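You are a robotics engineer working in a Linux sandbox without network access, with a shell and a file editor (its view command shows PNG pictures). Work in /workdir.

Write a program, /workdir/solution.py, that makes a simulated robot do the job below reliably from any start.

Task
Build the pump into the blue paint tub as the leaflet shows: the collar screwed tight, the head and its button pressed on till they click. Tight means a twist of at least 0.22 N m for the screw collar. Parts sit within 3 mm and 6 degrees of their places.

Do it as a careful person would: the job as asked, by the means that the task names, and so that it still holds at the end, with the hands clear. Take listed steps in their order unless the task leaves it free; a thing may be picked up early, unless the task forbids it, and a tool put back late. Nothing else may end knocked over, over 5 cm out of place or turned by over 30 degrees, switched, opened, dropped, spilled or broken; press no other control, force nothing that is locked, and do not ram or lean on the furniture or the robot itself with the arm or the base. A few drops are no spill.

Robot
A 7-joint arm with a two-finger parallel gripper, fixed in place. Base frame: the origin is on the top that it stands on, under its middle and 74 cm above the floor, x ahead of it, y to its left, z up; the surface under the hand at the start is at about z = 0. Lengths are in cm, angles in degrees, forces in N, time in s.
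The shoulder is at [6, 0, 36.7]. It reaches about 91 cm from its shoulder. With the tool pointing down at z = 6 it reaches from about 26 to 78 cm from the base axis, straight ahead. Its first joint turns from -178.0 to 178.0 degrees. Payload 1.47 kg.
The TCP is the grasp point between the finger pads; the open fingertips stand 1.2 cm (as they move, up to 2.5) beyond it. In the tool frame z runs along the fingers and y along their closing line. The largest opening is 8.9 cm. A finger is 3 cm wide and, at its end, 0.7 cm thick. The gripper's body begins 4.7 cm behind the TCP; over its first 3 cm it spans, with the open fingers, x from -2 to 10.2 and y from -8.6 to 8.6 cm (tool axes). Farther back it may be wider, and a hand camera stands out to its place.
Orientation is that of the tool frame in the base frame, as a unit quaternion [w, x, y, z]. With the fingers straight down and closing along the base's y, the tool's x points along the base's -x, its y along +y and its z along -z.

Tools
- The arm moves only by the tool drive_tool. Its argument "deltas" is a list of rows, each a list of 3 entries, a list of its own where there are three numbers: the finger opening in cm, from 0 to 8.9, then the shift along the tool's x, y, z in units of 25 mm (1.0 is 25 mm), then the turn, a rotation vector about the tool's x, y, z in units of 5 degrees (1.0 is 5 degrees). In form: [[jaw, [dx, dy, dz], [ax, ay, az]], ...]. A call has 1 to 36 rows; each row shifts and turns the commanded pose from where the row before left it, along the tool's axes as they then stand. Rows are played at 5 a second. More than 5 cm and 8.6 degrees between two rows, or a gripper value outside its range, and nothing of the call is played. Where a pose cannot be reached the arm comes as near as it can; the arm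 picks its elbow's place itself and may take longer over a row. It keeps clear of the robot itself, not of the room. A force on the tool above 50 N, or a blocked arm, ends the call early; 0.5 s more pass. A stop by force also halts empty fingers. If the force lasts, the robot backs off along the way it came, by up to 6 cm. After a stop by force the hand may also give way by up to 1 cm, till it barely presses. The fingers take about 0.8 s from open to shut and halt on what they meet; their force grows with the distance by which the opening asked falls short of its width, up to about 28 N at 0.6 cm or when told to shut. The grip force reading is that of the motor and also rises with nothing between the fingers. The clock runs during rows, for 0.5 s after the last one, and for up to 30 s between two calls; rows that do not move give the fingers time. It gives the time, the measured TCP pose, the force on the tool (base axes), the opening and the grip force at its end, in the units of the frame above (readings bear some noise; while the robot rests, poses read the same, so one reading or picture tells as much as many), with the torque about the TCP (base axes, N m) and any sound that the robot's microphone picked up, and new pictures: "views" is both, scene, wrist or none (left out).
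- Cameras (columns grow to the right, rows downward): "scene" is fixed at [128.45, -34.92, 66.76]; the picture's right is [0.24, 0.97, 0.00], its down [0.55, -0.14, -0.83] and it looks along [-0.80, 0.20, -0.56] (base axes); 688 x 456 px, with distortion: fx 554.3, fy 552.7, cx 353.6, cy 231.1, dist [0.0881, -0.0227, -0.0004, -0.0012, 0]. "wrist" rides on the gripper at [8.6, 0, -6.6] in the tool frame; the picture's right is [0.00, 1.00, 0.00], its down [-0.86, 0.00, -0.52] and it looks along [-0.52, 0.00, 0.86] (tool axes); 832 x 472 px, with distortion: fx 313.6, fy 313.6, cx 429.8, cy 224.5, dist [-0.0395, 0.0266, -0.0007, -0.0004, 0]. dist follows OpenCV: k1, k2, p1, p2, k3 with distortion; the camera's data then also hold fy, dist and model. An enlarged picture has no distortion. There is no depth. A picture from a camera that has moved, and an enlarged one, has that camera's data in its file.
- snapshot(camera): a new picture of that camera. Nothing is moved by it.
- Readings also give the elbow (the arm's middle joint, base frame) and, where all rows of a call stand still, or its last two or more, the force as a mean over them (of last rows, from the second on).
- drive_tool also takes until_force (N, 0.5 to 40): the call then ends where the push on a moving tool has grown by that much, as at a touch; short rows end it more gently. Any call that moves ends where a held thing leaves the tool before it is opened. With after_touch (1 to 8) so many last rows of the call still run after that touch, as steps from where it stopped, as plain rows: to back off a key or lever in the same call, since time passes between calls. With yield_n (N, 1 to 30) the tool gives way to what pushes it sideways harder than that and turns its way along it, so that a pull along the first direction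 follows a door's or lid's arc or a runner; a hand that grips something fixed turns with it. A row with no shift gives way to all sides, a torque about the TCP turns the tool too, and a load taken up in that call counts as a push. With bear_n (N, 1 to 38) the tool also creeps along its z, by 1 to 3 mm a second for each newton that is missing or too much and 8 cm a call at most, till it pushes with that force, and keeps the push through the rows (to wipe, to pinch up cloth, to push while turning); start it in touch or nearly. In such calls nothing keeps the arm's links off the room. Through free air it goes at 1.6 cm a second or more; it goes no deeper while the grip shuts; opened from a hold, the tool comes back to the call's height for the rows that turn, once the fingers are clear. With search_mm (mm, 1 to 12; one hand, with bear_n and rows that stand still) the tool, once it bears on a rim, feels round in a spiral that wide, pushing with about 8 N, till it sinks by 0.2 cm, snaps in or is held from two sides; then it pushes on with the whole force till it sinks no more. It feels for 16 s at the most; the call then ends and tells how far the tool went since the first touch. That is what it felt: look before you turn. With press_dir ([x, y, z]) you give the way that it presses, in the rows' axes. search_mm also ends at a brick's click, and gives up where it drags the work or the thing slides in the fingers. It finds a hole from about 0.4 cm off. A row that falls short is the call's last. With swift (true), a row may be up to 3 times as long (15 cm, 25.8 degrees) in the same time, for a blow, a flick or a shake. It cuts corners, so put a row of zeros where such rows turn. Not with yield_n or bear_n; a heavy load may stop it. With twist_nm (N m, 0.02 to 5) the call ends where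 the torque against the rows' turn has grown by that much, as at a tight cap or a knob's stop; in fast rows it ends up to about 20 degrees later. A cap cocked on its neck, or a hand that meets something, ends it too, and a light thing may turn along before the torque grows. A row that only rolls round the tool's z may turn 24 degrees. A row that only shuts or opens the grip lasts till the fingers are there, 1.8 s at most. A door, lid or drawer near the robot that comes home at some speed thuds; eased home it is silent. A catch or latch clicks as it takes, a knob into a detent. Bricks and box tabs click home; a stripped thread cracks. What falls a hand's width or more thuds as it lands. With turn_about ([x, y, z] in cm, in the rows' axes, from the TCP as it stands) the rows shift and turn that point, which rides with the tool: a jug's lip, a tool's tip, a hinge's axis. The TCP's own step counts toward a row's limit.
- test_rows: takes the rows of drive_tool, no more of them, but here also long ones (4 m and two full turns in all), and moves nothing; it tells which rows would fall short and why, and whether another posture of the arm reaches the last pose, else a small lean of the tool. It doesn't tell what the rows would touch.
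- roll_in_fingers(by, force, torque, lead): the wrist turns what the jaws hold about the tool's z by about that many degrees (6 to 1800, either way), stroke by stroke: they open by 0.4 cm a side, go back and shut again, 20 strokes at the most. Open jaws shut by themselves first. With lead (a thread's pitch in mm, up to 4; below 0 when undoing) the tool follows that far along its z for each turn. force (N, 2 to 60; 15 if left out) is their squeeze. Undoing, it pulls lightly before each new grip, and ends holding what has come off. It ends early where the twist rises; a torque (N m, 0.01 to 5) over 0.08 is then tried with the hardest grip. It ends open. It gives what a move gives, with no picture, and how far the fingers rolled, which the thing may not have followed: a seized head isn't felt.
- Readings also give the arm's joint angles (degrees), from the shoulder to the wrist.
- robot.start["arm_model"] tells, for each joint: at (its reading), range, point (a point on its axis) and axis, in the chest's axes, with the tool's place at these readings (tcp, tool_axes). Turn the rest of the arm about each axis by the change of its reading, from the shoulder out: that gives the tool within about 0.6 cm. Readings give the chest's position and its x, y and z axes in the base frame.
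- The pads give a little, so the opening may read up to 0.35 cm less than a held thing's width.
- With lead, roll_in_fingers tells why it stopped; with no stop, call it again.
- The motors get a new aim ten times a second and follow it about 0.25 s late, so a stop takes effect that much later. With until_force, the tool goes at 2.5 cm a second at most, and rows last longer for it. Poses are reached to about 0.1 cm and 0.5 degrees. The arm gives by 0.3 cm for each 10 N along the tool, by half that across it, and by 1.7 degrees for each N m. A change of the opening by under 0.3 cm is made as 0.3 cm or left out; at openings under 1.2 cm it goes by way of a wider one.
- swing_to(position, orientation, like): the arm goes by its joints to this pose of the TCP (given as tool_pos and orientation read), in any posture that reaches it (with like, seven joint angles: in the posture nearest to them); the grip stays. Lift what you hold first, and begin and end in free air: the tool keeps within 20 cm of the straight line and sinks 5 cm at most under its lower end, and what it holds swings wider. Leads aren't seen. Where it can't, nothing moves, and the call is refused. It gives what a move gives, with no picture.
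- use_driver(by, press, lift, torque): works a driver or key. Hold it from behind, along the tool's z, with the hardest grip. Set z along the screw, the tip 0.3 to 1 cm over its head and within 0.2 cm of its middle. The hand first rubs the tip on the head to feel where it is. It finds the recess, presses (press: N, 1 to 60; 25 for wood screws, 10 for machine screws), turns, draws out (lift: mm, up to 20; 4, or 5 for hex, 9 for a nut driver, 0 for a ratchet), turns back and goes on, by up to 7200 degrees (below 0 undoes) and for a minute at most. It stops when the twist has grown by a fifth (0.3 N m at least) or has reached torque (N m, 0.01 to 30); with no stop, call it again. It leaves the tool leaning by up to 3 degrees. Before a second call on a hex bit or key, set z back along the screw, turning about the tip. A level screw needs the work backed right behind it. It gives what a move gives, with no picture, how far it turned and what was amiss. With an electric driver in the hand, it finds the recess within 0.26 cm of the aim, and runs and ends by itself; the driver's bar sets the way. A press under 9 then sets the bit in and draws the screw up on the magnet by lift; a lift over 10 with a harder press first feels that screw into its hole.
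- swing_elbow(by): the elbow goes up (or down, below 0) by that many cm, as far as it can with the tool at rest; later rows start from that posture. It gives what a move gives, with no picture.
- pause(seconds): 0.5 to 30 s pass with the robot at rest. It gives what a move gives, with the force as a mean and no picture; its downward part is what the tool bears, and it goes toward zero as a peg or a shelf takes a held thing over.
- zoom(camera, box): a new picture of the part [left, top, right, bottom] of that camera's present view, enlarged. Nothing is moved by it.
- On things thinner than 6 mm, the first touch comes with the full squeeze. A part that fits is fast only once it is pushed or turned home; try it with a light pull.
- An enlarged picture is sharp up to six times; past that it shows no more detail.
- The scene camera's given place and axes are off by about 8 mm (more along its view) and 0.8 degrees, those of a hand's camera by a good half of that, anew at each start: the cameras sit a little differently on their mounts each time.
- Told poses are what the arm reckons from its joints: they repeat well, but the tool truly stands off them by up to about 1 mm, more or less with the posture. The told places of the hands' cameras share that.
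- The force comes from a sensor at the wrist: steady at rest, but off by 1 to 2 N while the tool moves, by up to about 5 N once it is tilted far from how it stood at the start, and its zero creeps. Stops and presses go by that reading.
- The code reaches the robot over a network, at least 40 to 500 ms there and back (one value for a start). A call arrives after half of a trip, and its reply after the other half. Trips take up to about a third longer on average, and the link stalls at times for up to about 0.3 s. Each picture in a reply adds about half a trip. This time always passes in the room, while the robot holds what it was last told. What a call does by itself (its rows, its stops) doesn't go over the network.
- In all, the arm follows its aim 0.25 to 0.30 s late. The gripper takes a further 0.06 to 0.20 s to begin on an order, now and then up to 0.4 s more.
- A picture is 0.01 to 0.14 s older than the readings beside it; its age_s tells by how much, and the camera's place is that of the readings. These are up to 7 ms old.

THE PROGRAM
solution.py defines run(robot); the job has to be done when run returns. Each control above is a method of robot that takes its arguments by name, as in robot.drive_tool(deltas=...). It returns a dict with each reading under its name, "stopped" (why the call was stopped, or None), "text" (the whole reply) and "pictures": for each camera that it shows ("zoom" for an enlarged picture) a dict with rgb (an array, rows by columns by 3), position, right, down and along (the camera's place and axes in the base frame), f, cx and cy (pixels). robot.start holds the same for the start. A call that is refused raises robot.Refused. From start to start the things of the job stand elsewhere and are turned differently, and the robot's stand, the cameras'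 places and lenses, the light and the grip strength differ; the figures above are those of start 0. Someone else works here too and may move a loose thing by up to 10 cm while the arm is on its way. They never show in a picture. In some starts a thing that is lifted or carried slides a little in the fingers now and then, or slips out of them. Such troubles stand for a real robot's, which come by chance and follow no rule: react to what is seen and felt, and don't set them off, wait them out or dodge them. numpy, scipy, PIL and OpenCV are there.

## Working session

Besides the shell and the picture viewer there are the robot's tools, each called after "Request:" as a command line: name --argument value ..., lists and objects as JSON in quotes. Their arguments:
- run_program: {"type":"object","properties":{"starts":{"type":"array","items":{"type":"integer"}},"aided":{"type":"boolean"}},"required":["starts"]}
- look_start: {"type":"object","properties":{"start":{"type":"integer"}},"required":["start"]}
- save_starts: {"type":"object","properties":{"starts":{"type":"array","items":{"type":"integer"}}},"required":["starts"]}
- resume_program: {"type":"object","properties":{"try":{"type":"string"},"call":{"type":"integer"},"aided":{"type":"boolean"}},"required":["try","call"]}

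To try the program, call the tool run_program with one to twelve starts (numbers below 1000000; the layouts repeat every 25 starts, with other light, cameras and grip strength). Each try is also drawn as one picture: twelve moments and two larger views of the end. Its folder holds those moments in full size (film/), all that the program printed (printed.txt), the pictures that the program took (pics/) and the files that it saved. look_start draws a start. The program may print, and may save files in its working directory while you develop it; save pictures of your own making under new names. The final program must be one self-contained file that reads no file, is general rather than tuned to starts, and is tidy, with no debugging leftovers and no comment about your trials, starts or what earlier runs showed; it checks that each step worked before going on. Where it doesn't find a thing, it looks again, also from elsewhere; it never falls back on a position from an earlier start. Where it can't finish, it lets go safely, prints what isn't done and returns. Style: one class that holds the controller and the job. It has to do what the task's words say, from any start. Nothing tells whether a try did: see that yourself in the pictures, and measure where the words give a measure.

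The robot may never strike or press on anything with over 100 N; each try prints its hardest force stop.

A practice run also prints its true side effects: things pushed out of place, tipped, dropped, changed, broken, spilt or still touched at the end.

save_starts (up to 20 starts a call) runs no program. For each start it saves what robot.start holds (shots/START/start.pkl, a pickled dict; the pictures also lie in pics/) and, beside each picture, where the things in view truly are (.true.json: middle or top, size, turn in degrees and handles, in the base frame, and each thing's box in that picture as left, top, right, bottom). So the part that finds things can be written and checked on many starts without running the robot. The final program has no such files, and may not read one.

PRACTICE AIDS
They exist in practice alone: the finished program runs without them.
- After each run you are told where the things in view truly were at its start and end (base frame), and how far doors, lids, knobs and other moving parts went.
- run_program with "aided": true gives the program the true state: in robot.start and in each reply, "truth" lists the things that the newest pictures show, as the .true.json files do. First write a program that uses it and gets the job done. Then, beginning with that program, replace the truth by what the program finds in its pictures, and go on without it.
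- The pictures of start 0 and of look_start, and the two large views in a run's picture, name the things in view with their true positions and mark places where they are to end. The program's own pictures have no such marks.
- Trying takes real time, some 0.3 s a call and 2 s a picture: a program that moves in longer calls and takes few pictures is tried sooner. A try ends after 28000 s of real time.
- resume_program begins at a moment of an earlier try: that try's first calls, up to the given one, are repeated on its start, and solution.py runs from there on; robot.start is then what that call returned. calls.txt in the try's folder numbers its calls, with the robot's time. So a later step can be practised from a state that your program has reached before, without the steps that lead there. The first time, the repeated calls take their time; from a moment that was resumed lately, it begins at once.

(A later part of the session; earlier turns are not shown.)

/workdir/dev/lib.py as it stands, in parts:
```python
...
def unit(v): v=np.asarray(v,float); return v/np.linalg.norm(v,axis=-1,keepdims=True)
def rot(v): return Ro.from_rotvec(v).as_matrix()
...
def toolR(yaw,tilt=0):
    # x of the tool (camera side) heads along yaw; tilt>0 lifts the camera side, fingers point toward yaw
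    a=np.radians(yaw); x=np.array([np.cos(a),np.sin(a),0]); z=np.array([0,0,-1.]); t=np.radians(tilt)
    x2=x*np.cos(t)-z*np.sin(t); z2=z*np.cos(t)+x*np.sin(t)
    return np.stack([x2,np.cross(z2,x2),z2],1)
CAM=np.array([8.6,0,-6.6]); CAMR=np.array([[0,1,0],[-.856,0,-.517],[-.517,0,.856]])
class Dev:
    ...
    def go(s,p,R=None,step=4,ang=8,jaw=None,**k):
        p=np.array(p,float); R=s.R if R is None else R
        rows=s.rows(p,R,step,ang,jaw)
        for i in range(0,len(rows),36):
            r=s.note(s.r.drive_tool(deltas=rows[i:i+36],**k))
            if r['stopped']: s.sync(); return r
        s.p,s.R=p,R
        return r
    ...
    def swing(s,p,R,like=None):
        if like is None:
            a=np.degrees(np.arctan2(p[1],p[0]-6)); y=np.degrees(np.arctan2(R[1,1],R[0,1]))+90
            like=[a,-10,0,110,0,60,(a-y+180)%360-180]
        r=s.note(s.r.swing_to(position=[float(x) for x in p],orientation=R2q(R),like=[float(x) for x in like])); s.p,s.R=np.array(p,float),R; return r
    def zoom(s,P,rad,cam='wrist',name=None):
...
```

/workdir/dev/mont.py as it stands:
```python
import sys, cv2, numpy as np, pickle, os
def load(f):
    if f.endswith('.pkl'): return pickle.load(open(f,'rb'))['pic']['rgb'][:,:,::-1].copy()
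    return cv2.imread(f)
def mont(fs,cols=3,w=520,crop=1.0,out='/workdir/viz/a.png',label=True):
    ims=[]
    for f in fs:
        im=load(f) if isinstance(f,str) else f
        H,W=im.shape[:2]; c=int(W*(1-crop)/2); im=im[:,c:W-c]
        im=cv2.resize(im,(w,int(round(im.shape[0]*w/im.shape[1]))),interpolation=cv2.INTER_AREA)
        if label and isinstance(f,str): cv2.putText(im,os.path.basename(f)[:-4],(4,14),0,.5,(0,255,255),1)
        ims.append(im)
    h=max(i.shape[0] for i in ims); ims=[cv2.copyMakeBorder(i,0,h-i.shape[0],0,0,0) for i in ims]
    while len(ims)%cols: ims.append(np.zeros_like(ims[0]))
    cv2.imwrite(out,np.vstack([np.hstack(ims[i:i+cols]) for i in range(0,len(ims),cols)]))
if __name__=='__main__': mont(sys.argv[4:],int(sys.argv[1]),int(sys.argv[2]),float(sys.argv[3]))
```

View /workdir/viz/a.png

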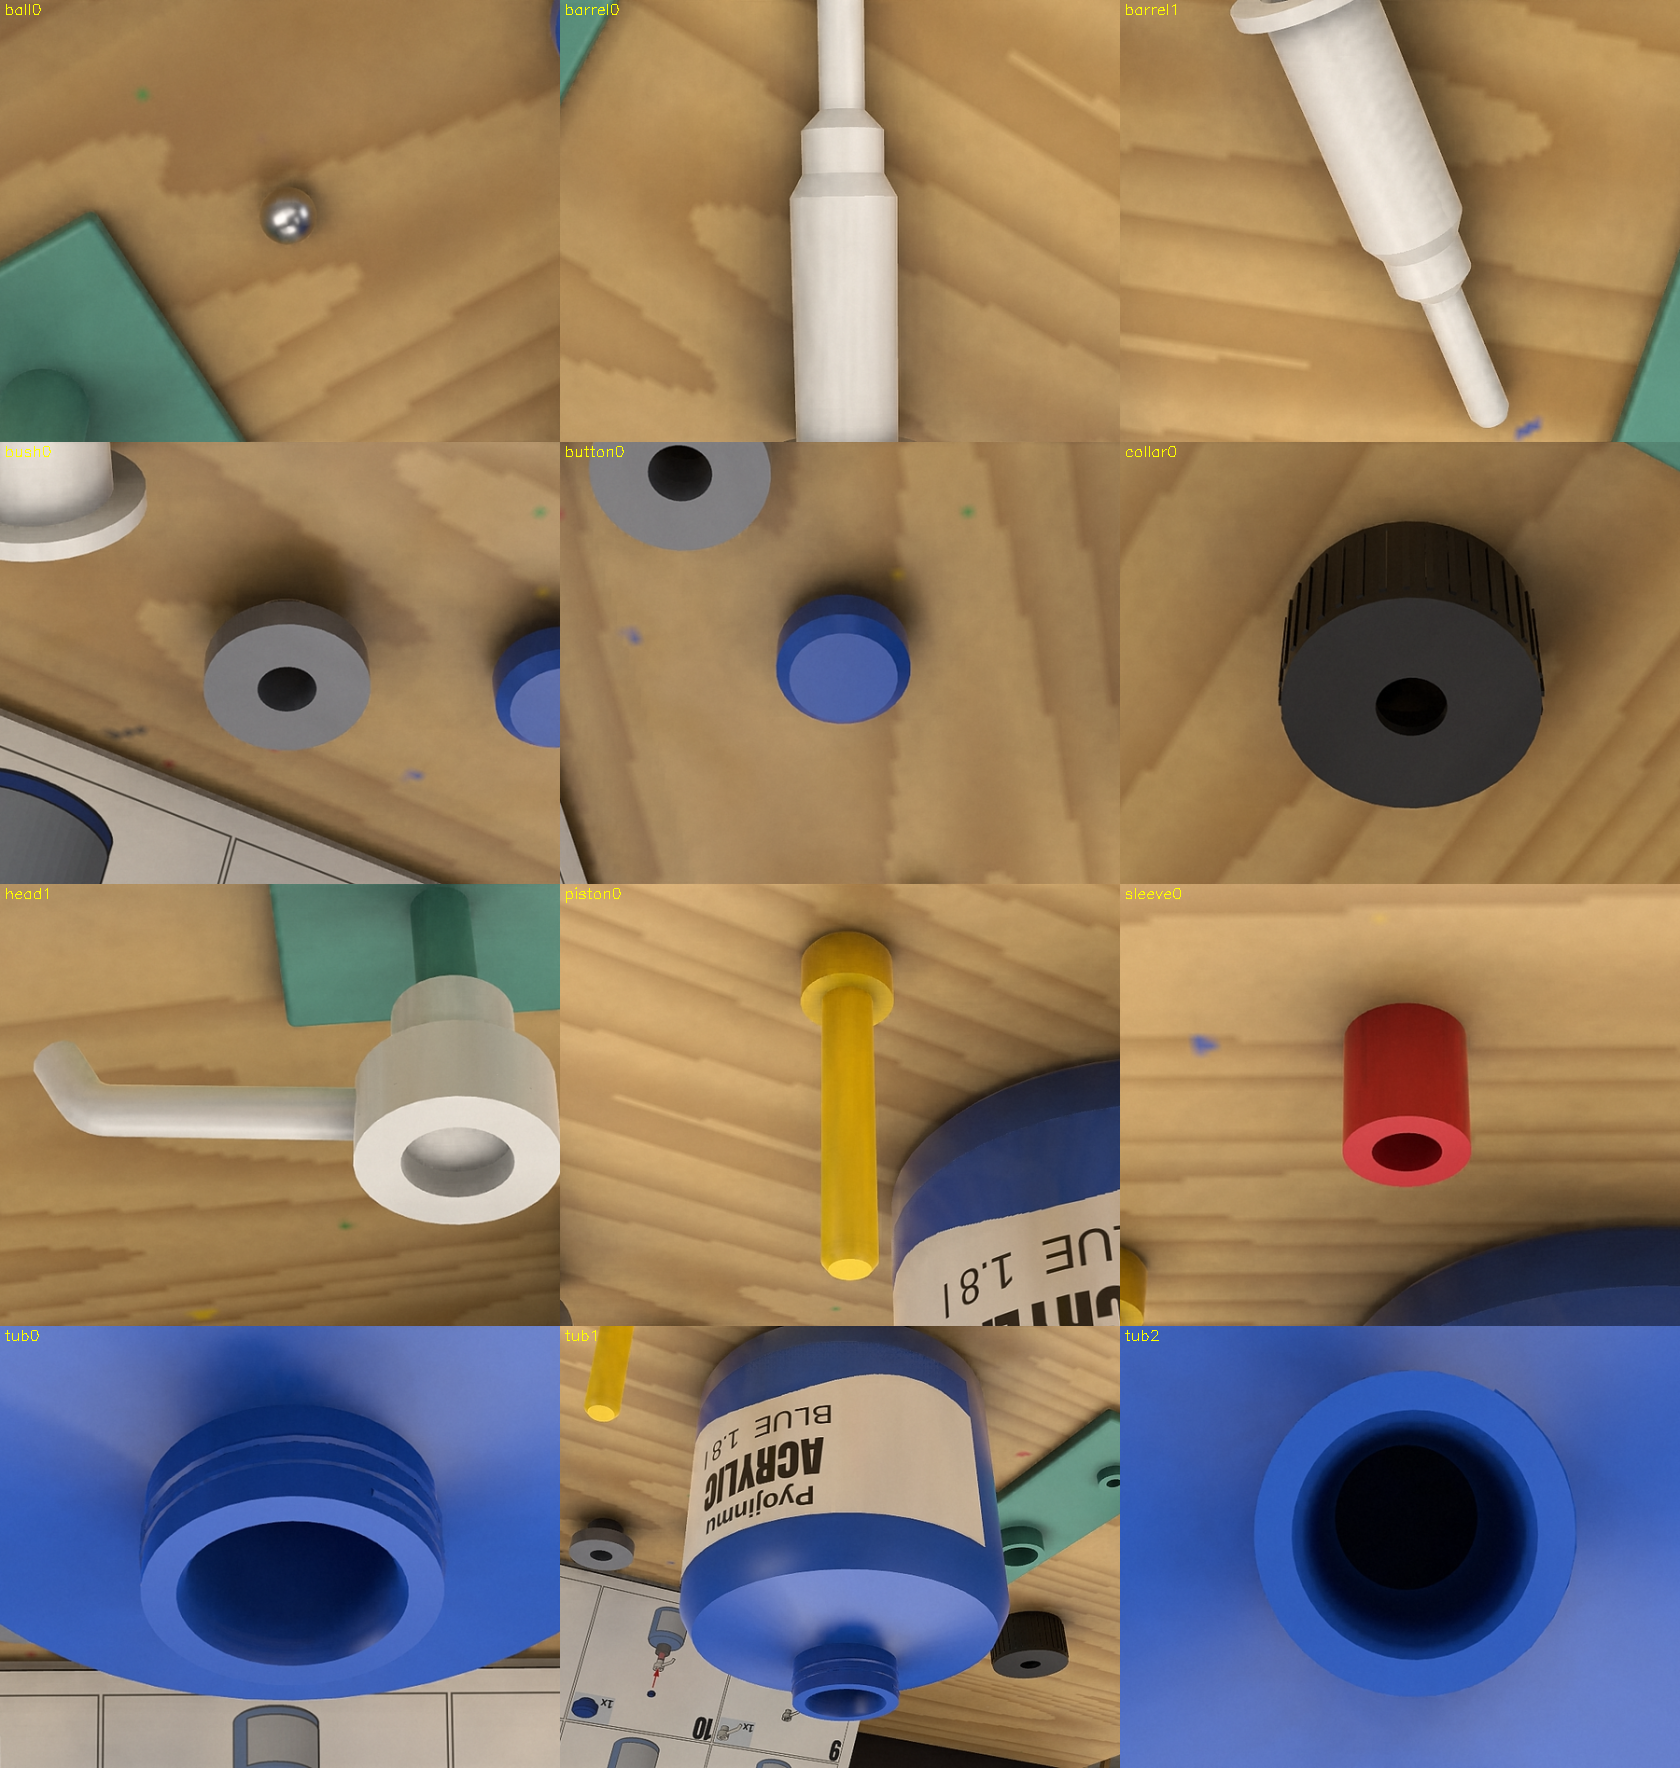

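```bash
cd /workdir; cat > solution.py <<'E'
import sys; sys.path.insert(0,'/workdir/dev')
from lib import *
def run(robot):
    d=Dev(robot)
    d.go(d.p+[0,0,5])
    T=dict(d.truth)
    T['well rack']=dict(centre=[23,31,2]); T['peg rack']=dict(centre=[64.6,31.1,2])
    def look(name,yaw,tilt,el,dist,rad,tag,dz=0,more=()):
        P=np.array(T[name]['centre'])+[0,0,dz]; R=toolR(yaw,tilt); a=np.radians(yaw); e=np.radians(el)
        c=P+dist*np.array([np.cos(a)*np.cos(e),np.sin(a)*np.cos(e),np.sin(e)])
        p=c-R@CAM
        try:
            d.swing(p,R)
        except robot.Refused as ex: print(tag,ex); return
        robot.pause(seconds=.5)
        d.zoom(P,rad,'wrist',tag)
        for n,dz,rad,tag in more: d.zoom(np.array(T[n]['centre'])+[0,0,dz],rad,'wrist',tag)
    d.swing([45,0,40],toolR(0))
    for i,(y,t,e,D) in enumerate([(-90,-15,45,26),(-30,0,55,26),(40,10,70,28),(130,10,75,28),(-130,0,60,24),(-90,20,88,24),(-70,-10,60,40)]):
        look('blue paint tub',y,t,e,D,3,f'tub{i}',7.5,more=[('blue paint tub',3,10,f'tubw{i}')] if i in(0,1,6) else ())
    for i,(y,t,e,D) in enumerate([(-90,10,85,26),(0,-10,50,30),(-130,-10,45,28),(-60,-25,35,28)]):
        look('pump barrel',y,t,e,D,8,f'barrel{i}')
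    for i,(y,t,e,D) in enumerate([(-90,-20,35,30),(-40,0,60,32),(-90,10,80,30)]):
        look('pump spring',y,t,e,D,2,f'spring{i}')
    for i,(y,t,e,D) in enumerate([(-90,-20,30,36),(-130,0,60,30),(-90,0,70,30)]):
        look('pump head',y,t,e,D,6,f'head{i}')
    look('guide bush',-110,-25,30,36,2,'bush0'); look('guide bush',-130,0,60,32,2,'bush1')
    look('screw collar',-60,-20,35,30,3,'collar0'); look('screw collar',0,10,75,30,3,'collar1')
    look('well rack',-30,0,60,36,13,'well0'); look('well rack',60,10,80,36,13,'well1')
    look('peg rack',-100,0,55,36,13,'peg0'); 
    look('pump piston',-10,-10,50,38,5,'piston0'); look('pump piston',100,10,75,38,3,'piston1')
    look('blue button',-150,-25,35,38,2,'button0'); look('blue button',100,10,75,38,2,'button1')
    for n,r in (('pump barrel',8),('blue button',2),('guide bush',2),('pump head',5),('pump spring',2),('lock sleeve',2)):
        d.zoom(T[n]['centre'],r,'scene','s_'+n.split()[1])
E
```

```text
(no output)
```

Request:
run_program --starts '[9]' --aided true

```text
start 9: the program ran to its end; ended at 102 s after 91 calls; force stops 0; side effects: none; picture: runs/007_start9/film.png
truly, at the start (base frame, cm): blue paint tub middle [41.6, 36.3, 7.5], turned 148.0 degrees; pump barrel middle [39.0, 14.1, 1.5], turned 176.0 degrees; valve ball middle [39.9, 22.4, 0.7], turned 171.0 degrees; pump spring middle [56.4, 31.3, 2.0], turned -19.0 degrees; pump piston middle [12.2, 45.4, 4.3], turned 16.0 degrees; guide bush middle [75.1, 31.0, 1.0], turned -169.0 degrees; lock sleeve middle [85.6, 14.7, 1.3], turned -59.0 degrees; screw collar middle [31.3, 17.6, 1.5], turned -92.0 degrees; pump head middle [67.3, 39.3, 5.6], turned 94.0 degrees; blue button middle [7.9, 40.2, 0.9], turned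 50.0 degrees; well rack middle [23.0, 31.0, 2.4], turned 0.0 degrees; peg rack middle [64.6, 31.1, 2.7], turned 3.0 degrees
truly, at the end (base frame, cm): blue paint tub middle [41.6, 36.3, 7.5], turned 148.0 degrees; pump barrel middle [39.0, 14.1, 1.5], turned 176.0 degrees; pump spring middle [56.4, 31.3, 2.0], turned -19.0 degrees; pump piston middle [12.2, 45.4, 4.3], turned 16.0 degrees; guide bush middle [75.1, 31.0, 1.0], turned -169.0 degrees; lock sleeve middle [85.6, 14.7, 1.3], turned -59.0 degrees; screw collar middle [31.3, 17.6, 1.5], turned -92.0 degrees; pump head middle [67.3, 39.3, 5.6], turned 94.0 degrees; blue button middle [7.9, 40.2, 0.9], turned 50.0 degrees; well rack middle [23.0, 31.0, 2.4], turned 0.0 degrees; leaflet middle [43.0, 57.7, 13.3], turned 0.0 degrees
head2 it found no way there; nothing moved
button0 it found no way there; nothing moved
```

```bash
cd /workdir; R=runs/007_start9; python3 dev/mont.py 3 520 0.9 $R/spring?.pkl $R/well?.pkl $R/peg0.pkl $R/head0.pkl $R/barrel1.pkl $R/barrel2.pkl $R/s_button.pkl $R/bush0.pkl $R/s_spring.pkl
```

```text
(no output)
```

View /workdir/viz/a.png

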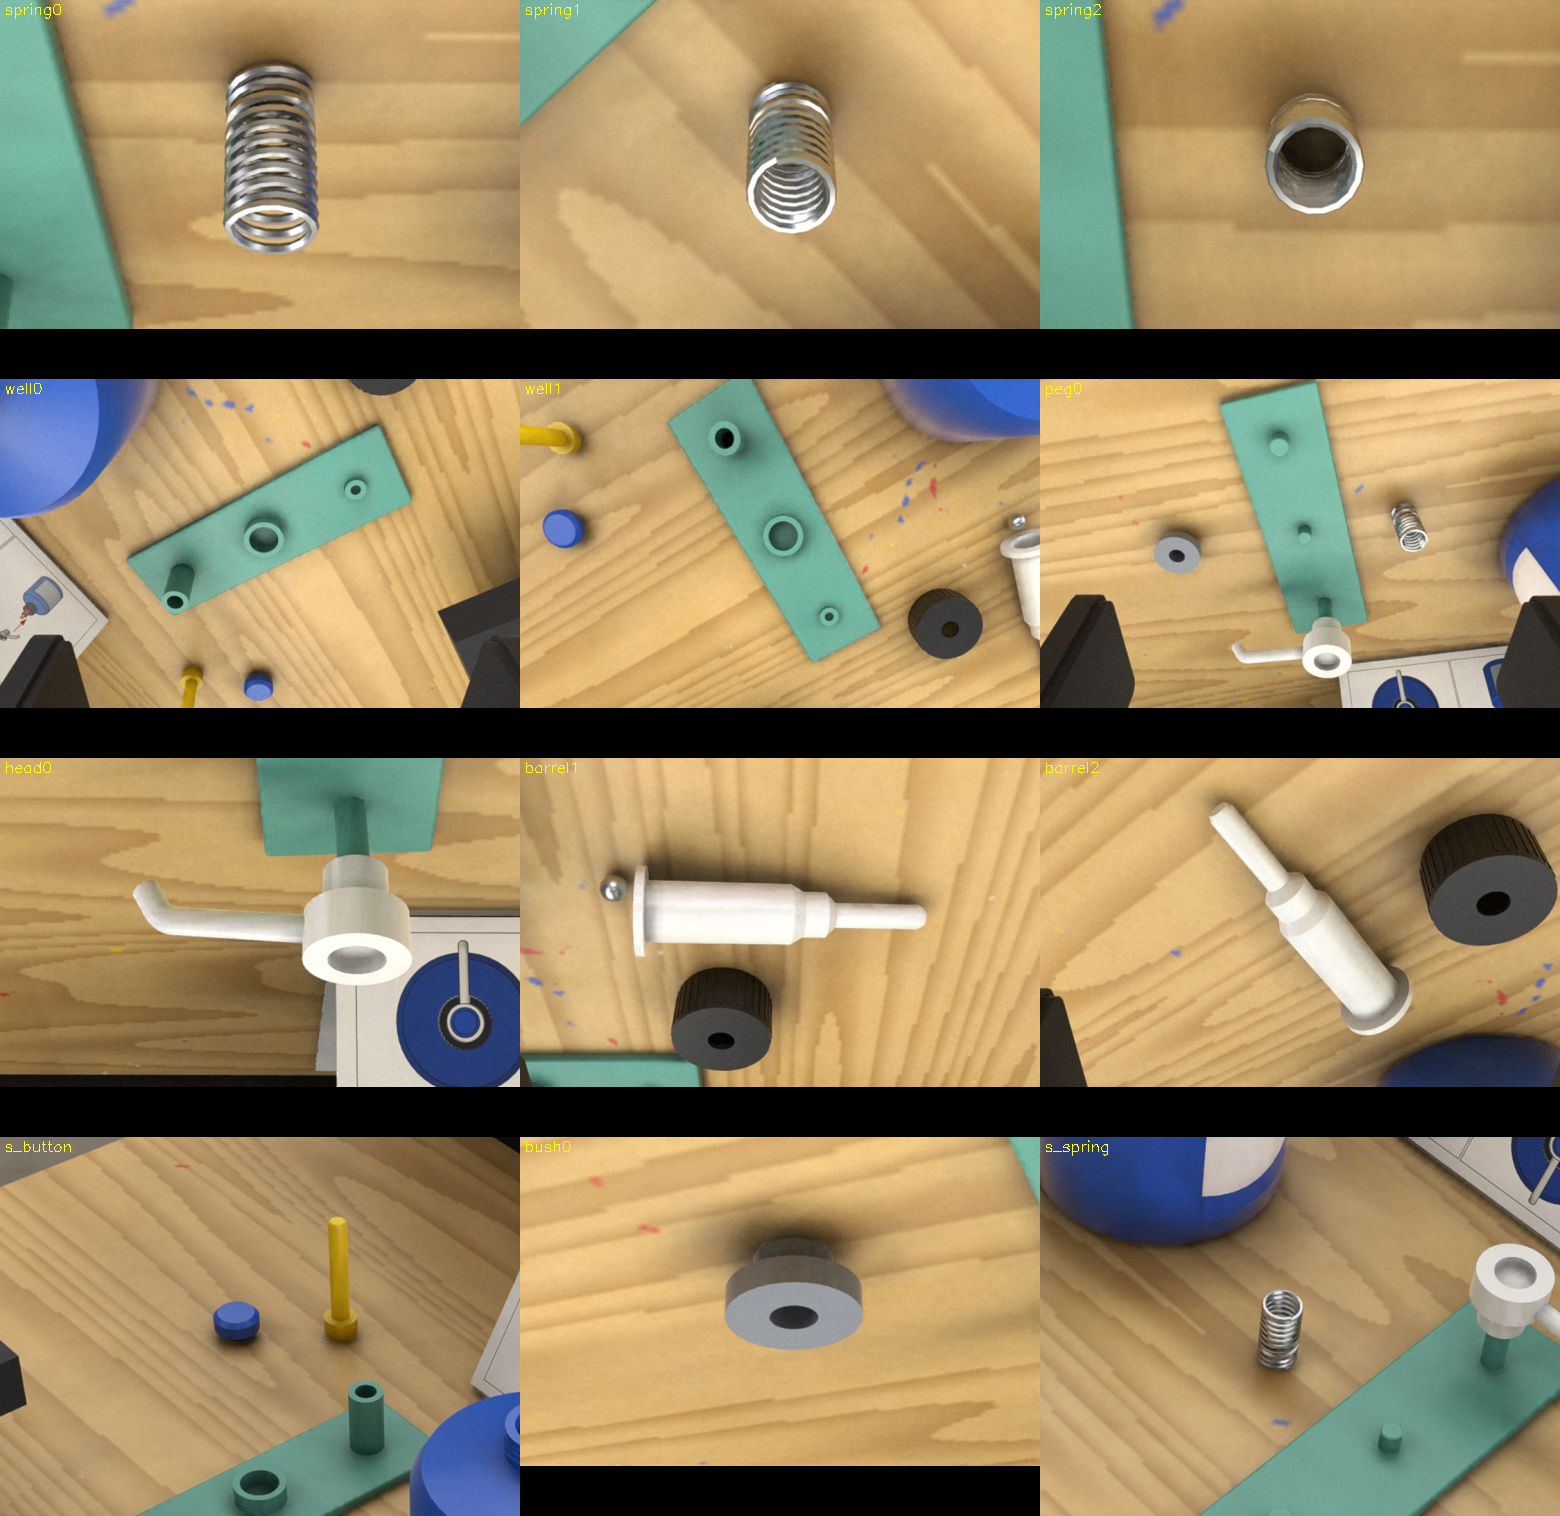

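```bash
cd /workdir; cat > dev/fit0.py <<'E'
import sys; sys.path.insert(0,'/workdir/dev')
from lib import *
from scipy.optimize import least_squares
from mont import mont
def frame(a):
    a=unit(a); x=unit(np.cross(a,[0,0,1.]) if abs(a[2])<.9 else np.cross([0,1.,0],a)); return np.stack([x,np.cross(a,x),a],1)
def solid(prof):
    m=np.zeros((1000,500),np.uint8); cv2.fillPoly(m,[np.round(np.array(prof)*50*16).astype(np.int32)+[0,16*20]],1,shift=4)
    return cv2.erode(m,np.ones((3,3),np.uint8))
def outline(prof,o,R,eye,skip=(),ds=.15):
    """returns (index i, fraction s, angle phi, kind) of visible edge points"""
    prof=np.array(prof,float); e=R.T@(eye-o); rho=np.hypot(*e[:2]); pe=np.arctan2(e[1],e[0]); L=[]
    for i,(r,z) in enumerate(prof):
        if r>0 and i not in skip:
            n=int(np.clip(2*np.pi*r/ds,24,120)); L+= [(i,0,p,0) for p in np.arange(n)*2*np.pi/n]
        if i+1<len(prof):
            d=prof[i+1]-prof[i]; l=np.linalg.norm(d); nr,nz=d[1]/l,-d[0]/l
            if nr>.05:
                c=(nr*r-nz*(e[2]-z))/(nr*rho)
                if abs(c)<1:
                    n=int(np.clip(l/ds,2,40))
                    L+=[(i,s,pe+g*np.arccos(c),1) for g in(1,-1) for s in (np.arange(n)+.5)/n]
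    L=np.array(L); X,T=local(prof,L)
    m=solid(prof); t=np.r_[.06:1:.05,1:16:.15]; P=X[:,None]+unit(e-X)[:,None]*t[:,None]
    ri=np.clip(np.round(np.hypot(P[...,0],P[...,1])*50).astype(int),0,499); zi=np.clip(np.round(P[...,2]*50+20).astype(int),0,999)
    return L[~m[zi,ri].any(1)]
def local(prof,L):
    prof=np.array(prof,float); i=L[:,0].astype(int); j=np.minimum(i+1,len(prof)-1); d=prof[j]-prof[i]; rz=prof[i]+d*L[:,1:2]; c,s=np.cos(L[:,2]),np.sin(L[:,2])
    X=np.stack([rz[:,0]*c,rz[:,0]*s,rz[:,1]],1)
    T=np.where(L[:,3:4]==0,np.stack([-s,c,0*c],1),np.stack([d[:,0]*c,d[:,0]*s,d[:,1]],1))
    return X,unit(T)
def campose(pic,cal):
    A=np.array([pic['right'],pic['down'],pic['along']]); u,_,v=np.linalg.svd(A); A=u@v
    return pic['position']+A.T@cal[:3], rot(np.radians(cal[3:6]))@A
def proj(pic,cal,X):
    c,A=campose(pic,cal); v=(X-c)@A.T
    k=1+(cal[6] if len(cal)>6 else 0)
    return v[...,:2]/v[...,2:]*pic['f']*k+[pic['cx'],pic['cy']]
def edges(pic,u,n,rng):
    if 'img' not in pic: pic['img']=cv2.GaussianBlur(pic['rgb'].astype(np.float32),(0,0),.8)
    s=np.arange(-rng-1,rng+1.01,.5); t=np.stack([-n[:,1],n[:,0]],1); g=0
    for k in(-2,0,2):
        P=(u[:,None]+n[:,None]*s[:,None]+t[:,None]*k).astype(np.float32); g=g+cv2.remap(pic['img'],P[...,0],P[...,1],cv2.INTER_LINEAR,borderMode=cv2.BORDER_REPLICATE)/3
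    G=np.linalg.norm(g[:,2:]-g[:,:-2],axis=2); s=s[1:-1]
    k=np.argmax((G*np.exp(-.5*(s/rng/.8)**2))[:,1:-1]*((G[:,1:-1]>=G[:,:-2])&(G[:,1:-1]>=G[:,2:])),1)+1; a=np.arange(len(u))
    l,m,r=G[a,k-1],G[a,k],G[a,k+1]; off=s[k]+.5*np.clip(.5*(l-r)/np.minimum(l-2*m+r,-1e-6),-1,1)
    H,W=pic['rgb'].shape[:2]; ok=(u[:,0]>4)&(u[:,0]<W-5)&(u[:,1]>4)&(u[:,1]<H-5)
    return off,np.clip((m-2)/6,0,1)*ok
def draw(pic,cal,X,name=None):
    im=pic['rgb'][:,:,::-1].copy()
    for p in proj(pic,cal,X):
        if abs(p).max()<3000: cv2.circle(im,(int(p[0]*16),int(p[1]*16)),12,(0,255,0),-1,cv2.LINE_AA,4)
    return im
def bundle(views,proff,dims,free,pose,freepose,cal,freecal,ranges,skip=(),show=True):
    dims=dict(dims); pose=np.array(pose,float); cal=np.array(cal,float)
    def unpack(x):
        d=dict(dims); d.update(zip(free,x)); p=pose.copy(); p[freepose]=x[len(free):len(free)+len(freepose)]; c=cal.copy(); c[freecal]=x[len(free)+len(freepose):]; return d,p,c
    def RR(p): return rot([0,0,np.radians(p[5])])@rot(np.radians([p[3],p[4],0]))
    for rng in ranges:
        obs=[]
        for pic in views:
            L=outline(proff(**dims),pose[:3],RR(pose),campose(pic,cal)[0],skip); X,T=local(proff(**dims),L); X=X@RR(pose).T+pose[:3]; T=T@RR(pose).T
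            u=proj(pic,cal,X); t=unit(proj(pic,cal,X+T*.01)-u); n=np.stack([t[:,1],-t[:,0]],1)
            sc=pic['f']/np.linalg.norm(pose[:3]+[0,0,np.array(proff(**dims))[:,1].max()/2]-pic['position'])
            off,w=edges(pic,u,n,max(2,rng*sc)); obs.append((pic,L,u+n*off[:,None],n,w,sc))
        def res(x):
            d,p,c=unpack(x); return np.concatenate([((proj(pic,c,local(proff(**d),L)[0]@RR(p).T+p[:3])-u)*n).sum(1)*w/sc for pic,L,u,n,w,sc in obs])
        x0=np.r_[[dims[k] for k in free],pose[freepose],cal[freecal]]
        r=least_squares(res,x0,loss='cauchy',f_scale=max(.01,rng/4)); dims,pose,cal=unpack(r.x)
    print('med res mm',np.median(abs(r.fun[r.fun!=0]))*10,{k:round(float(dims[k]),3) for k in free},'pose',pose,'cal',cal)
    ims=[draw(pic,cal,local(proff(**dims),L)[0]@RR(pose).T+pose[:3]) for pic,L,*_ in obs]
    return dims,pose,cal,ims
def V(run,*names): return [pickle.load(open(f'/workdir/runs/{run}/{n}.pkl','rb'))['pic'] for n in names]
E
cat > dev/d1.py <<'E'
from fit0 import *
run='007_start9'
tub=lambda R,z1,r2,z2,rn,z3,ri,H: [(0,0),(R-.5,0),(R,.5),(R,z1),(r2,z2),(rn,z3),(rn,H),(ri,H),(ri,8),(0,8)]
D=dict(R=7,z1=10.6,r2=6.4,z2=12,rn=2.1,z3=13.2,ri=1.6,H=15)
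vs=V(run,*[f'tub{i}' for i in range(7)])
D,p,cal,ims=bundle(vs,tub,D,[],[41.6,36.3,0,0,0,0],[0,1],np.zeros(7),[0,1,3,4],[.8,.6,.4,.3],skip=(1,2,3,4,5,8))
mont(ims,3,520)
E
cd dev; python3 d1.py
```

```text
med res mm 1.0383797851177863 {} pose [41.529 36.193  0.     0.     0.     0.   ] cal [-0.268  0.358  0.     0.161 -0.008  0.     0.   ]
```

View /workdir/viz/a.png

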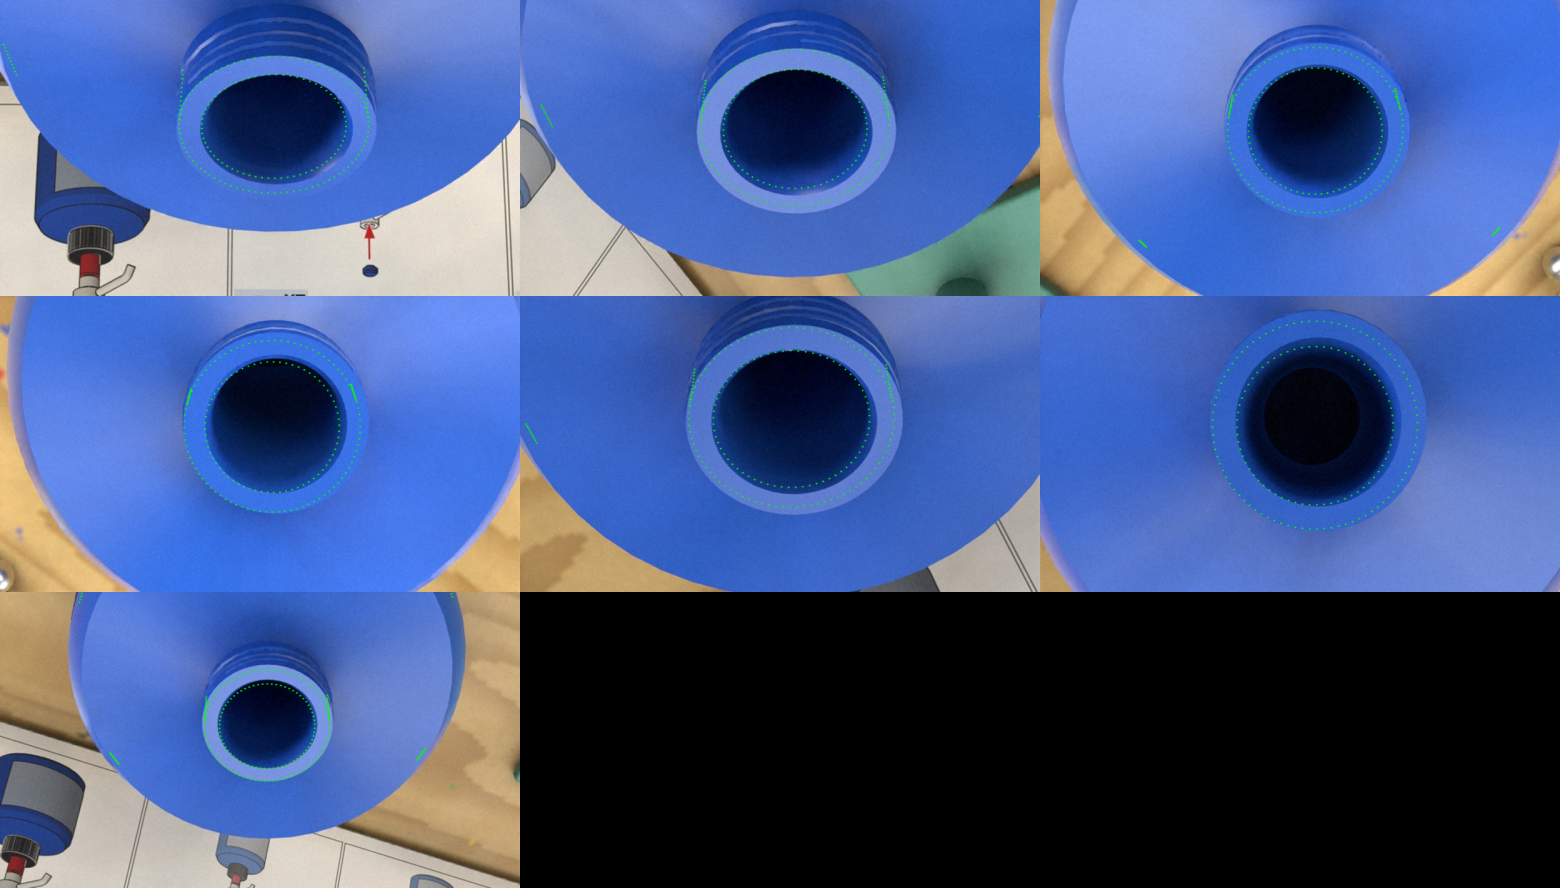

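```bash
cd /workdir/dev; cat > d1.py <<'E'
from fit0 import *
run='007_start9'
tub=lambda R,z1,r2,z2,rn,z3,ri,H: [(0,0),(R-.5,0),(R,.5),(R,z1),(r2,z2),(rn,z3),(rn,H),(ri,H),(ri,8),(0,8)]
D=dict(R=7,z1=10.6,r2=6.4,z2=12,rn=2.1,z3=13.2,ri=1.6,H=15)
vs=V(run,*[f'tub{i}' for i in range(7)])
neck=lambda rn,ri,H:[(ri,H-.01),(rn,H-.01),(rn,H),(ri,H)]
N,p,cal,ims=bundle(vs,neck,dict(rn=2.15,ri=1.65,H=15),['rn','ri'],[41.6,36.3,0,0,0,0],[0,1],[-.27,.36,0,.16,0,0,0],[0,1,2,3,4,5],[.3,.3,.2,.15,.1,.05,.03],skip=(0,1))
N,p,cal,ims=bundle(vs,neck,N,['rn','ri','H'],p,[0,1],cal,[0,1,2,3,4,5],[.05,.03],skip=(0,1))
D.update(N)
vs+=V(run,'tubw0','tubw1','tubw6')
D,p,cal,ims=bundle(vs,tub,D,['R','z1','r2','z2','z3'],p,[],cal,[],[.5,.4,.3,.2,.1,.05],skip=(1,2,8))
D,p,cal,ims=bundle(vs,tub,D,list(D),p,[0,1],cal,[0,1,2,3,4,5],[.1,.05],skip=(1,2,5,8))
bundle(vs,tub,D,list(D),p,[0,1],cal,[0,1,2,3,4,5,6],[.05,.05],skip=(1,2,5,8))
mont(ims[:1]+ims[5:6]+ims[7:9],2,800)
E
python3 d1.py
```

```text
med res mm 0.0656750846541719 {'rn': 2.152, 'ri': 1.644} pose [41.55  36.209  0.     0.     0.     0.   ] cal [-0.435  0.363  0.787  0.039 -0.275  0.312  0.   ]
med res mm 0.04641753820401783 {'rn': 2.165, 'ri': 1.655, 'H': 15.109} pose [41.546 36.2    0.     0.     0.     0.   ] cal [-0.443  0.312  0.52   0.257 -0.297  0.339  0.   ]
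med res mm 0.09286376400689723 {'R': 7.017, 'z1': 11.311, 'r2': 6.429, 'z2': 12.414, 'z3': 13.866} pose [41.546 36.2    0.     0.     0.     0.   ] cal [-0.443  0.312  0.52   0.257 -0.297  0.339  0.   ]
med res mm 0.08637560965106633 {'R': 7.005, 'z1': 11.289, 'r2': 6.413, 'z2': 12.391, 'rn': 2.159, 'z3': 65.262, 'ri': 1.643, 'H': 15.093} pose [41.547 36.214  0.     0.     0.     0.   ] cal [-0.437  0.343  0.618  0.183 -0.279  0.278  0.   ]
med res mm 0.043214040465991296 {'R': 6.968, 'z1': 11.21, 'r2': 6.368, 'z2': 12.35, 'rn': 2.09, 'z3': 70.404, 'ri': 1.598, 'H': 15.735} pose [41.562 36.254  0.     0.     0.     0.   ] cal [-0.41   0.466  0.537 -0.068 -0.171  0.116  0.011]
```

View /workdir/viz/a.png

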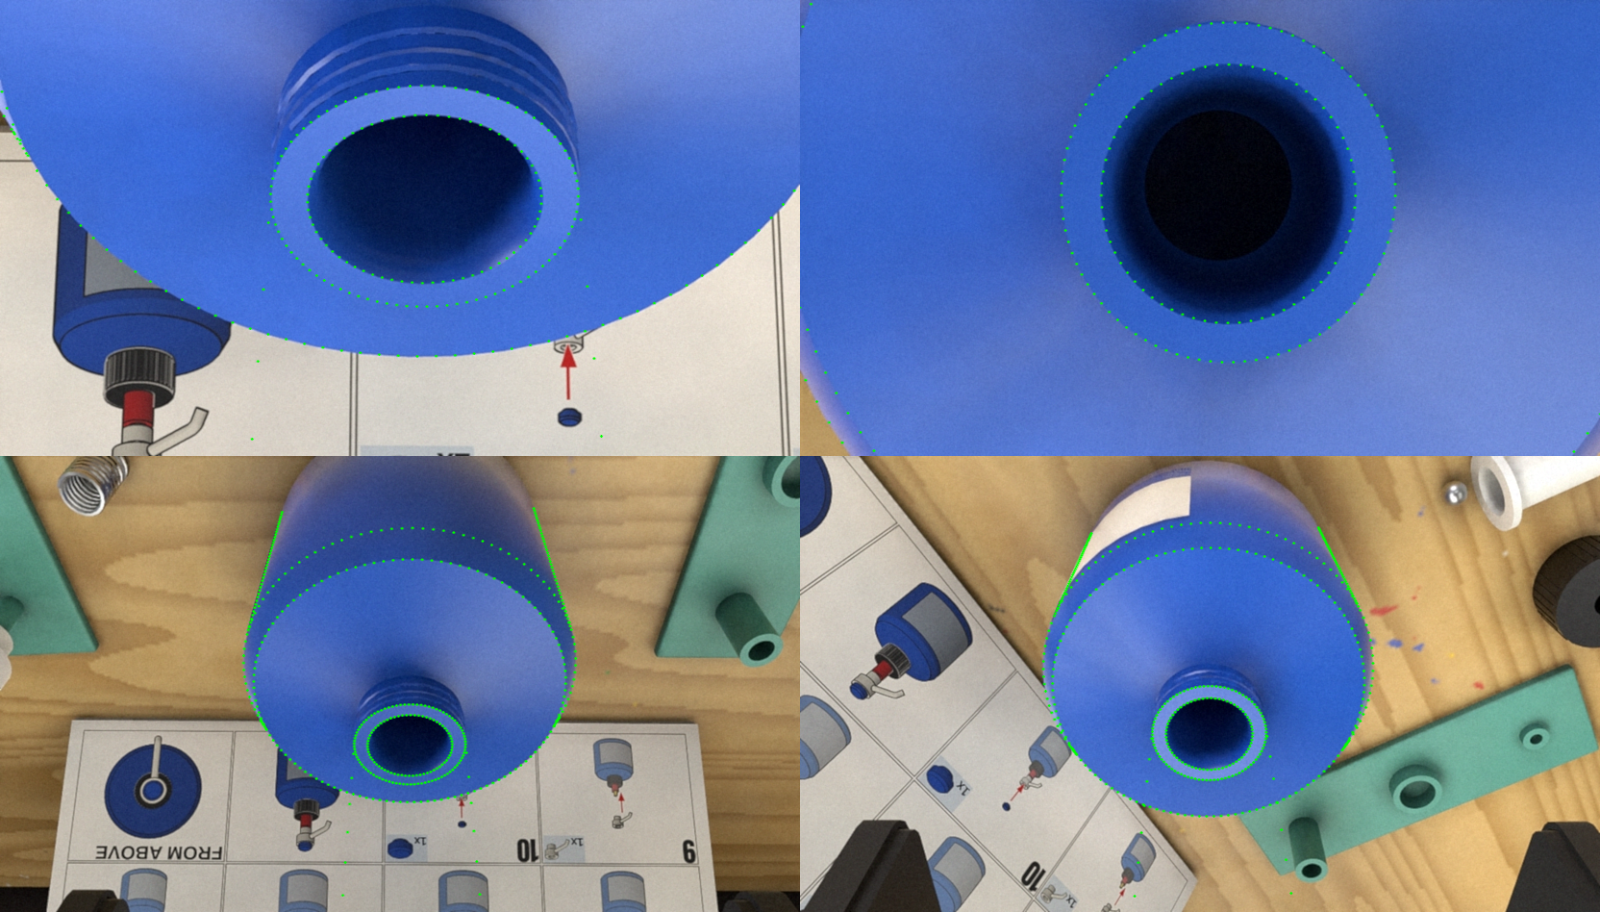

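```bash
cd /workdir/dev; cat > d2.py <<'E'
from fit0 import *
run='007_start9'
tub=lambda R,z1,r2,z2,rn,ri,H: [(0,0),(R-.5,0),(R,.5),(R,z1),(r2,z2),(rn,13.2),(rn,H),(ri,H),(ri,8),(0,8)]
D=dict(R=7,z1=11.2,r2=6.4,z2=12.3,rn=2.15,ri=1.65,H=15)
vs=V(run,*[f'tub{i}' for i in range(7)],'tubw0','tubw1','tubw6')
D,p,cal,ims=bundle(vs,tub,D,[],[41.55,36.2,0,0,0,0],[0,1],[-.435,.363,.787,.039,-.275,.312,0],[0,1,2,3,4,5],[.2,.1,.05],skip=(1,2,5,8))
D1,p1,cal1,ims=bundle(vs,tub,D,list(D),p,[0,1],cal,[0,1,2,3,4,5],[.1,.05,.04],skip=(1,2,5,8))
D,p,cal,ims=bundle(vs,tub,D,list(D),p,[0,1],cal,[0,1,2,3,4,5,6],[.1,.05,.04],skip=(1,2,5,8))
out=[]
def go(names,prof,D,pos,fp,free=None,skip=(),rs=[.4,.3,.2,.15],rs2=[.2,.15,.1,.05,.04],show=(0,1)):
    vs=V(run,*names)
    _,p,_,ims=bundle(vs,prof,D,[],pos,fp,cal,[],rs,skip=skip)
    D,p,_,ims=bundle(vs,prof,D,free or list(D),p,fp,cal,[],rs2,skip=skip); out.extend(ims[i] for i in show)
barrel=lambda r0,z0,rt,z1,z2,r2,z3,z4,rb,z5,rf,ri: [(0,0),(r0,0),(rt,z0),(rt,z1),(r2,z2),(r2,z3),(rb,z4),(rb,z5),(rf,z5),(rf,13.9),(ri,13.9),(ri,7),(0,7)]
go([f'barrel{i}' for i in range(4)],barrel,dict(r0=.4,z0=.25,rt=.6,z1=4.4,z2=4.9,r2=1.1,z3=6.1,z4=6.7,rb=1.45,z5=13.5,rf=2.1,ri=1.2),[38.52,7.2,.9,-85,0,-4],[0,1,2,3,5],rs=[.6,.5,.4,.3,.2],show=(0,1,2))
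head=lambda r0,z1,R,H,ri,d:[(0,0),(r0,0),(r0,z1),(R,z1),(R,H),(ri,H),(ri,H-d),(0,H-d)]
go(['head0','head1'],head,dict(r0=1.2,z1=1.6,R=1.9,H=3.6,ri=1.05,d=.8),[64.2,39.1,3.9,0,3,0],[0,1,2,3,4],rs=[.6,.5,.4,.3,.2])
bush=lambda r0,z1,R,H,ri:[(ri,0),(r0,0),(r0,z1),(R,z1),(R,H),(ri,H),(ri,0)]
go(['bush0','bush1'],bush,dict(r0=1.1,z1=1.1,R=1.85,H=2,ri=.65),[75.1,31,0,0,0,0],[0,1])
collar=lambda R,H,ri:[(ri,0),(R,0),(R,H),(ri,H),(ri,0)]
go(['collar0','collar1'],collar,dict(R=2.7,H=3,ri=.75),[31.3,17.6,0,0,0,0],[0,1],show=(0,))
piston=lambda R,z1,r,z2,r2,H:[(0,0),(R,0),(R,z1),(r,z1),(r,z2),(r2,H),(0,H)]
go(['piston0','piston1'],piston,dict(R=1.1,z1=1.3,r=.55,z2=8.3,r2=.4,H=8.5),[12.2,45.4,0,0,0,0],[0,1])
button=lambda z1,R,z2,r2,H:[(0,0),(.95,0),(.95,z1),(R,z1),(R,z2),(r2,H),(0,H)]
go(['button1'],button,dict(z1=.7,R=1.5,z2=1.4,r2=1.2,H=1.7),[7.9,40.2,0,0,0,0],[0,1],free=['R','r2','z2'],show=(0,))
go(['spring0','spring1','spring2'],collar,dict(R=1.05,H=4,ri=.85),[56.4,31.3,0,0,0,0],[0,1],show=(0,))
mont(out,3,560,.8)
E
python3 d2.py
```

```text
med res mm 0.11671974173776062 {} pose [41.551 36.213  0.     0.     0.     0.   ] cal [-0.437  0.333  0.738  0.098 -0.279  0.302  0.   ]
med res mm 0.0887504607827792 {'R': 7.004, 'z1': 11.299, 'r2': 6.413, 'z2': 12.393, 'rn': 2.159, 'ri': 1.643, 'H': 15.095} pose [41.545 36.218  0.     0.     0.     0.   ] cal [-0.424  0.346  0.617  0.187 -0.247  0.225  0.   ]
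med res mm 0.08753247286085918 {'R': 7.007, 'z1': 11.308, 'r2': 6.417, 'z2': 12.398, 'rn': 2.16, 'ri': 1.644, 'H': 15.095} pose [41.544 36.218  0.     0.     0.     0.   ] cal [-0.424  0.331  0.671  0.221 -0.246  0.224 -0.002]
med res mm 0.16258923948750392 {} pose [ 38.218   7.245   0.888 -84.414   0.     -5.924] cal [-0.424  0.331  0.671  0.221 -0.246  0.224 -0.002]
med res mm 0.07982458839283765 {'r0': 0.508, 'z0': 0.246, 'rt': 0.609, 'z1': 4.439, 'z2': 4.943, 'r2': 1.111, 'z3': 6.054, 'z4': 6.644, 'rb': 1.463, 'z5': 13.473, 'rf': 2.104, 'ri': 1.2} pose [ 38.222   7.265   0.873 -84.371   0.     -5.891] cal [-0.424  0.331  0.671  0.221 -0.246  0.224 -0.002]
med res mm 0.21495802549577164 {} pose [63.959 38.972  4.065  0.094  2.371  0.   ] cal [-0.424  0.331  0.671  0.221 -0.246  0.224 -0.002]
med res mm 0.10896791625483218 {'r0': 1.216, 'z1': 1.793, 'R': 1.9, 'H': 3.608, 'ri': 1.023, 'd': 0.7} pose [63.969 38.973  4.064  0.388  1.89   0.   ] cal [-0.424  0.331  0.671  0.221 -0.246  0.224 -0.002]
med res mm 0.23542439507395704 {} pose [75.028 31.048  0.     0.     0.     0.   ] cal [-0.424  0.331  0.671  0.221 -0.246  0.224 -0.002]
med res mm 0.026527039426866926 {'r0': 0.965, 'z1': 1.265, 'R': 1.856, 'H': 2.076, 'ri': 0.65} pose [74.994 30.985  0.     0.     0.     0.   ] cal [-0.424  0.331  0.671  0.221 -0.246  0.224 -0.002]
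med res mm 0.37195179456859395 {} pose [31.205 17.548  0.     0.     0.     0.   ] cal [-0.424  0.331  0.671  0.221 -0.246  0.224 -0.002]
med res mm 0.09162622219394256 {'R': 2.714, 'H': 3.081, 'ri': 0.738} pose [31.242 17.505  0.     0.     0.     0.   ] cal [-0.424  0.331  0.671  0.221 -0.246  0.224 -0.002]
med res mm 0.47048221374702714 {} pose [12.059 45.307  0.     0.     0.     0.   ] cal [-0.424  0.331  0.671  0.221 -0.246  0.224 -0.002]
med res mm 0.06231726543151864 {'R': 1.099, 'z1': 1.587, 'r': 0.6, 'z2': 8.493, 'r2': 0.454, 'H': 8.681} pose [12.094 45.327  0.     0.     0.     0.   ] cal [-0.424  0.331  0.671  0.221 -0.246  0.224 -0.002]
med res mm 0.06873860689099649 {} pose [ 7.863 40.039  0.     0.     0.     0.   ] cal [-0.424  0.331  0.671  0.221 -0.246  0.224 -0.002]
med res mm 0.03304104961418909 {'R': 1.507, 'r2': 1.207, 'z2': 1.413} pose [ 7.862 40.041  0.     0.     0.     0.   ] cal [-0.424  0.331  0.671  0.221 -0.246  0.224 -0.002]
med res mm 0.4086406008091406 {} pose [56.329 31.337  0.     0.     0.     0.   ] cal [-0.424  0.331  0.671  0.221 -0.246  0.224 -0.002]
med res mm 0.13380964197364095 {'R': 1.007, 'H': 3.96, 'ri': 0.882} pose [56.336 31.317  0.     0.     0.     0.   ] cal [-0.424  0.331  0.671  0.221 -0.246  0.224 -0.002]
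```

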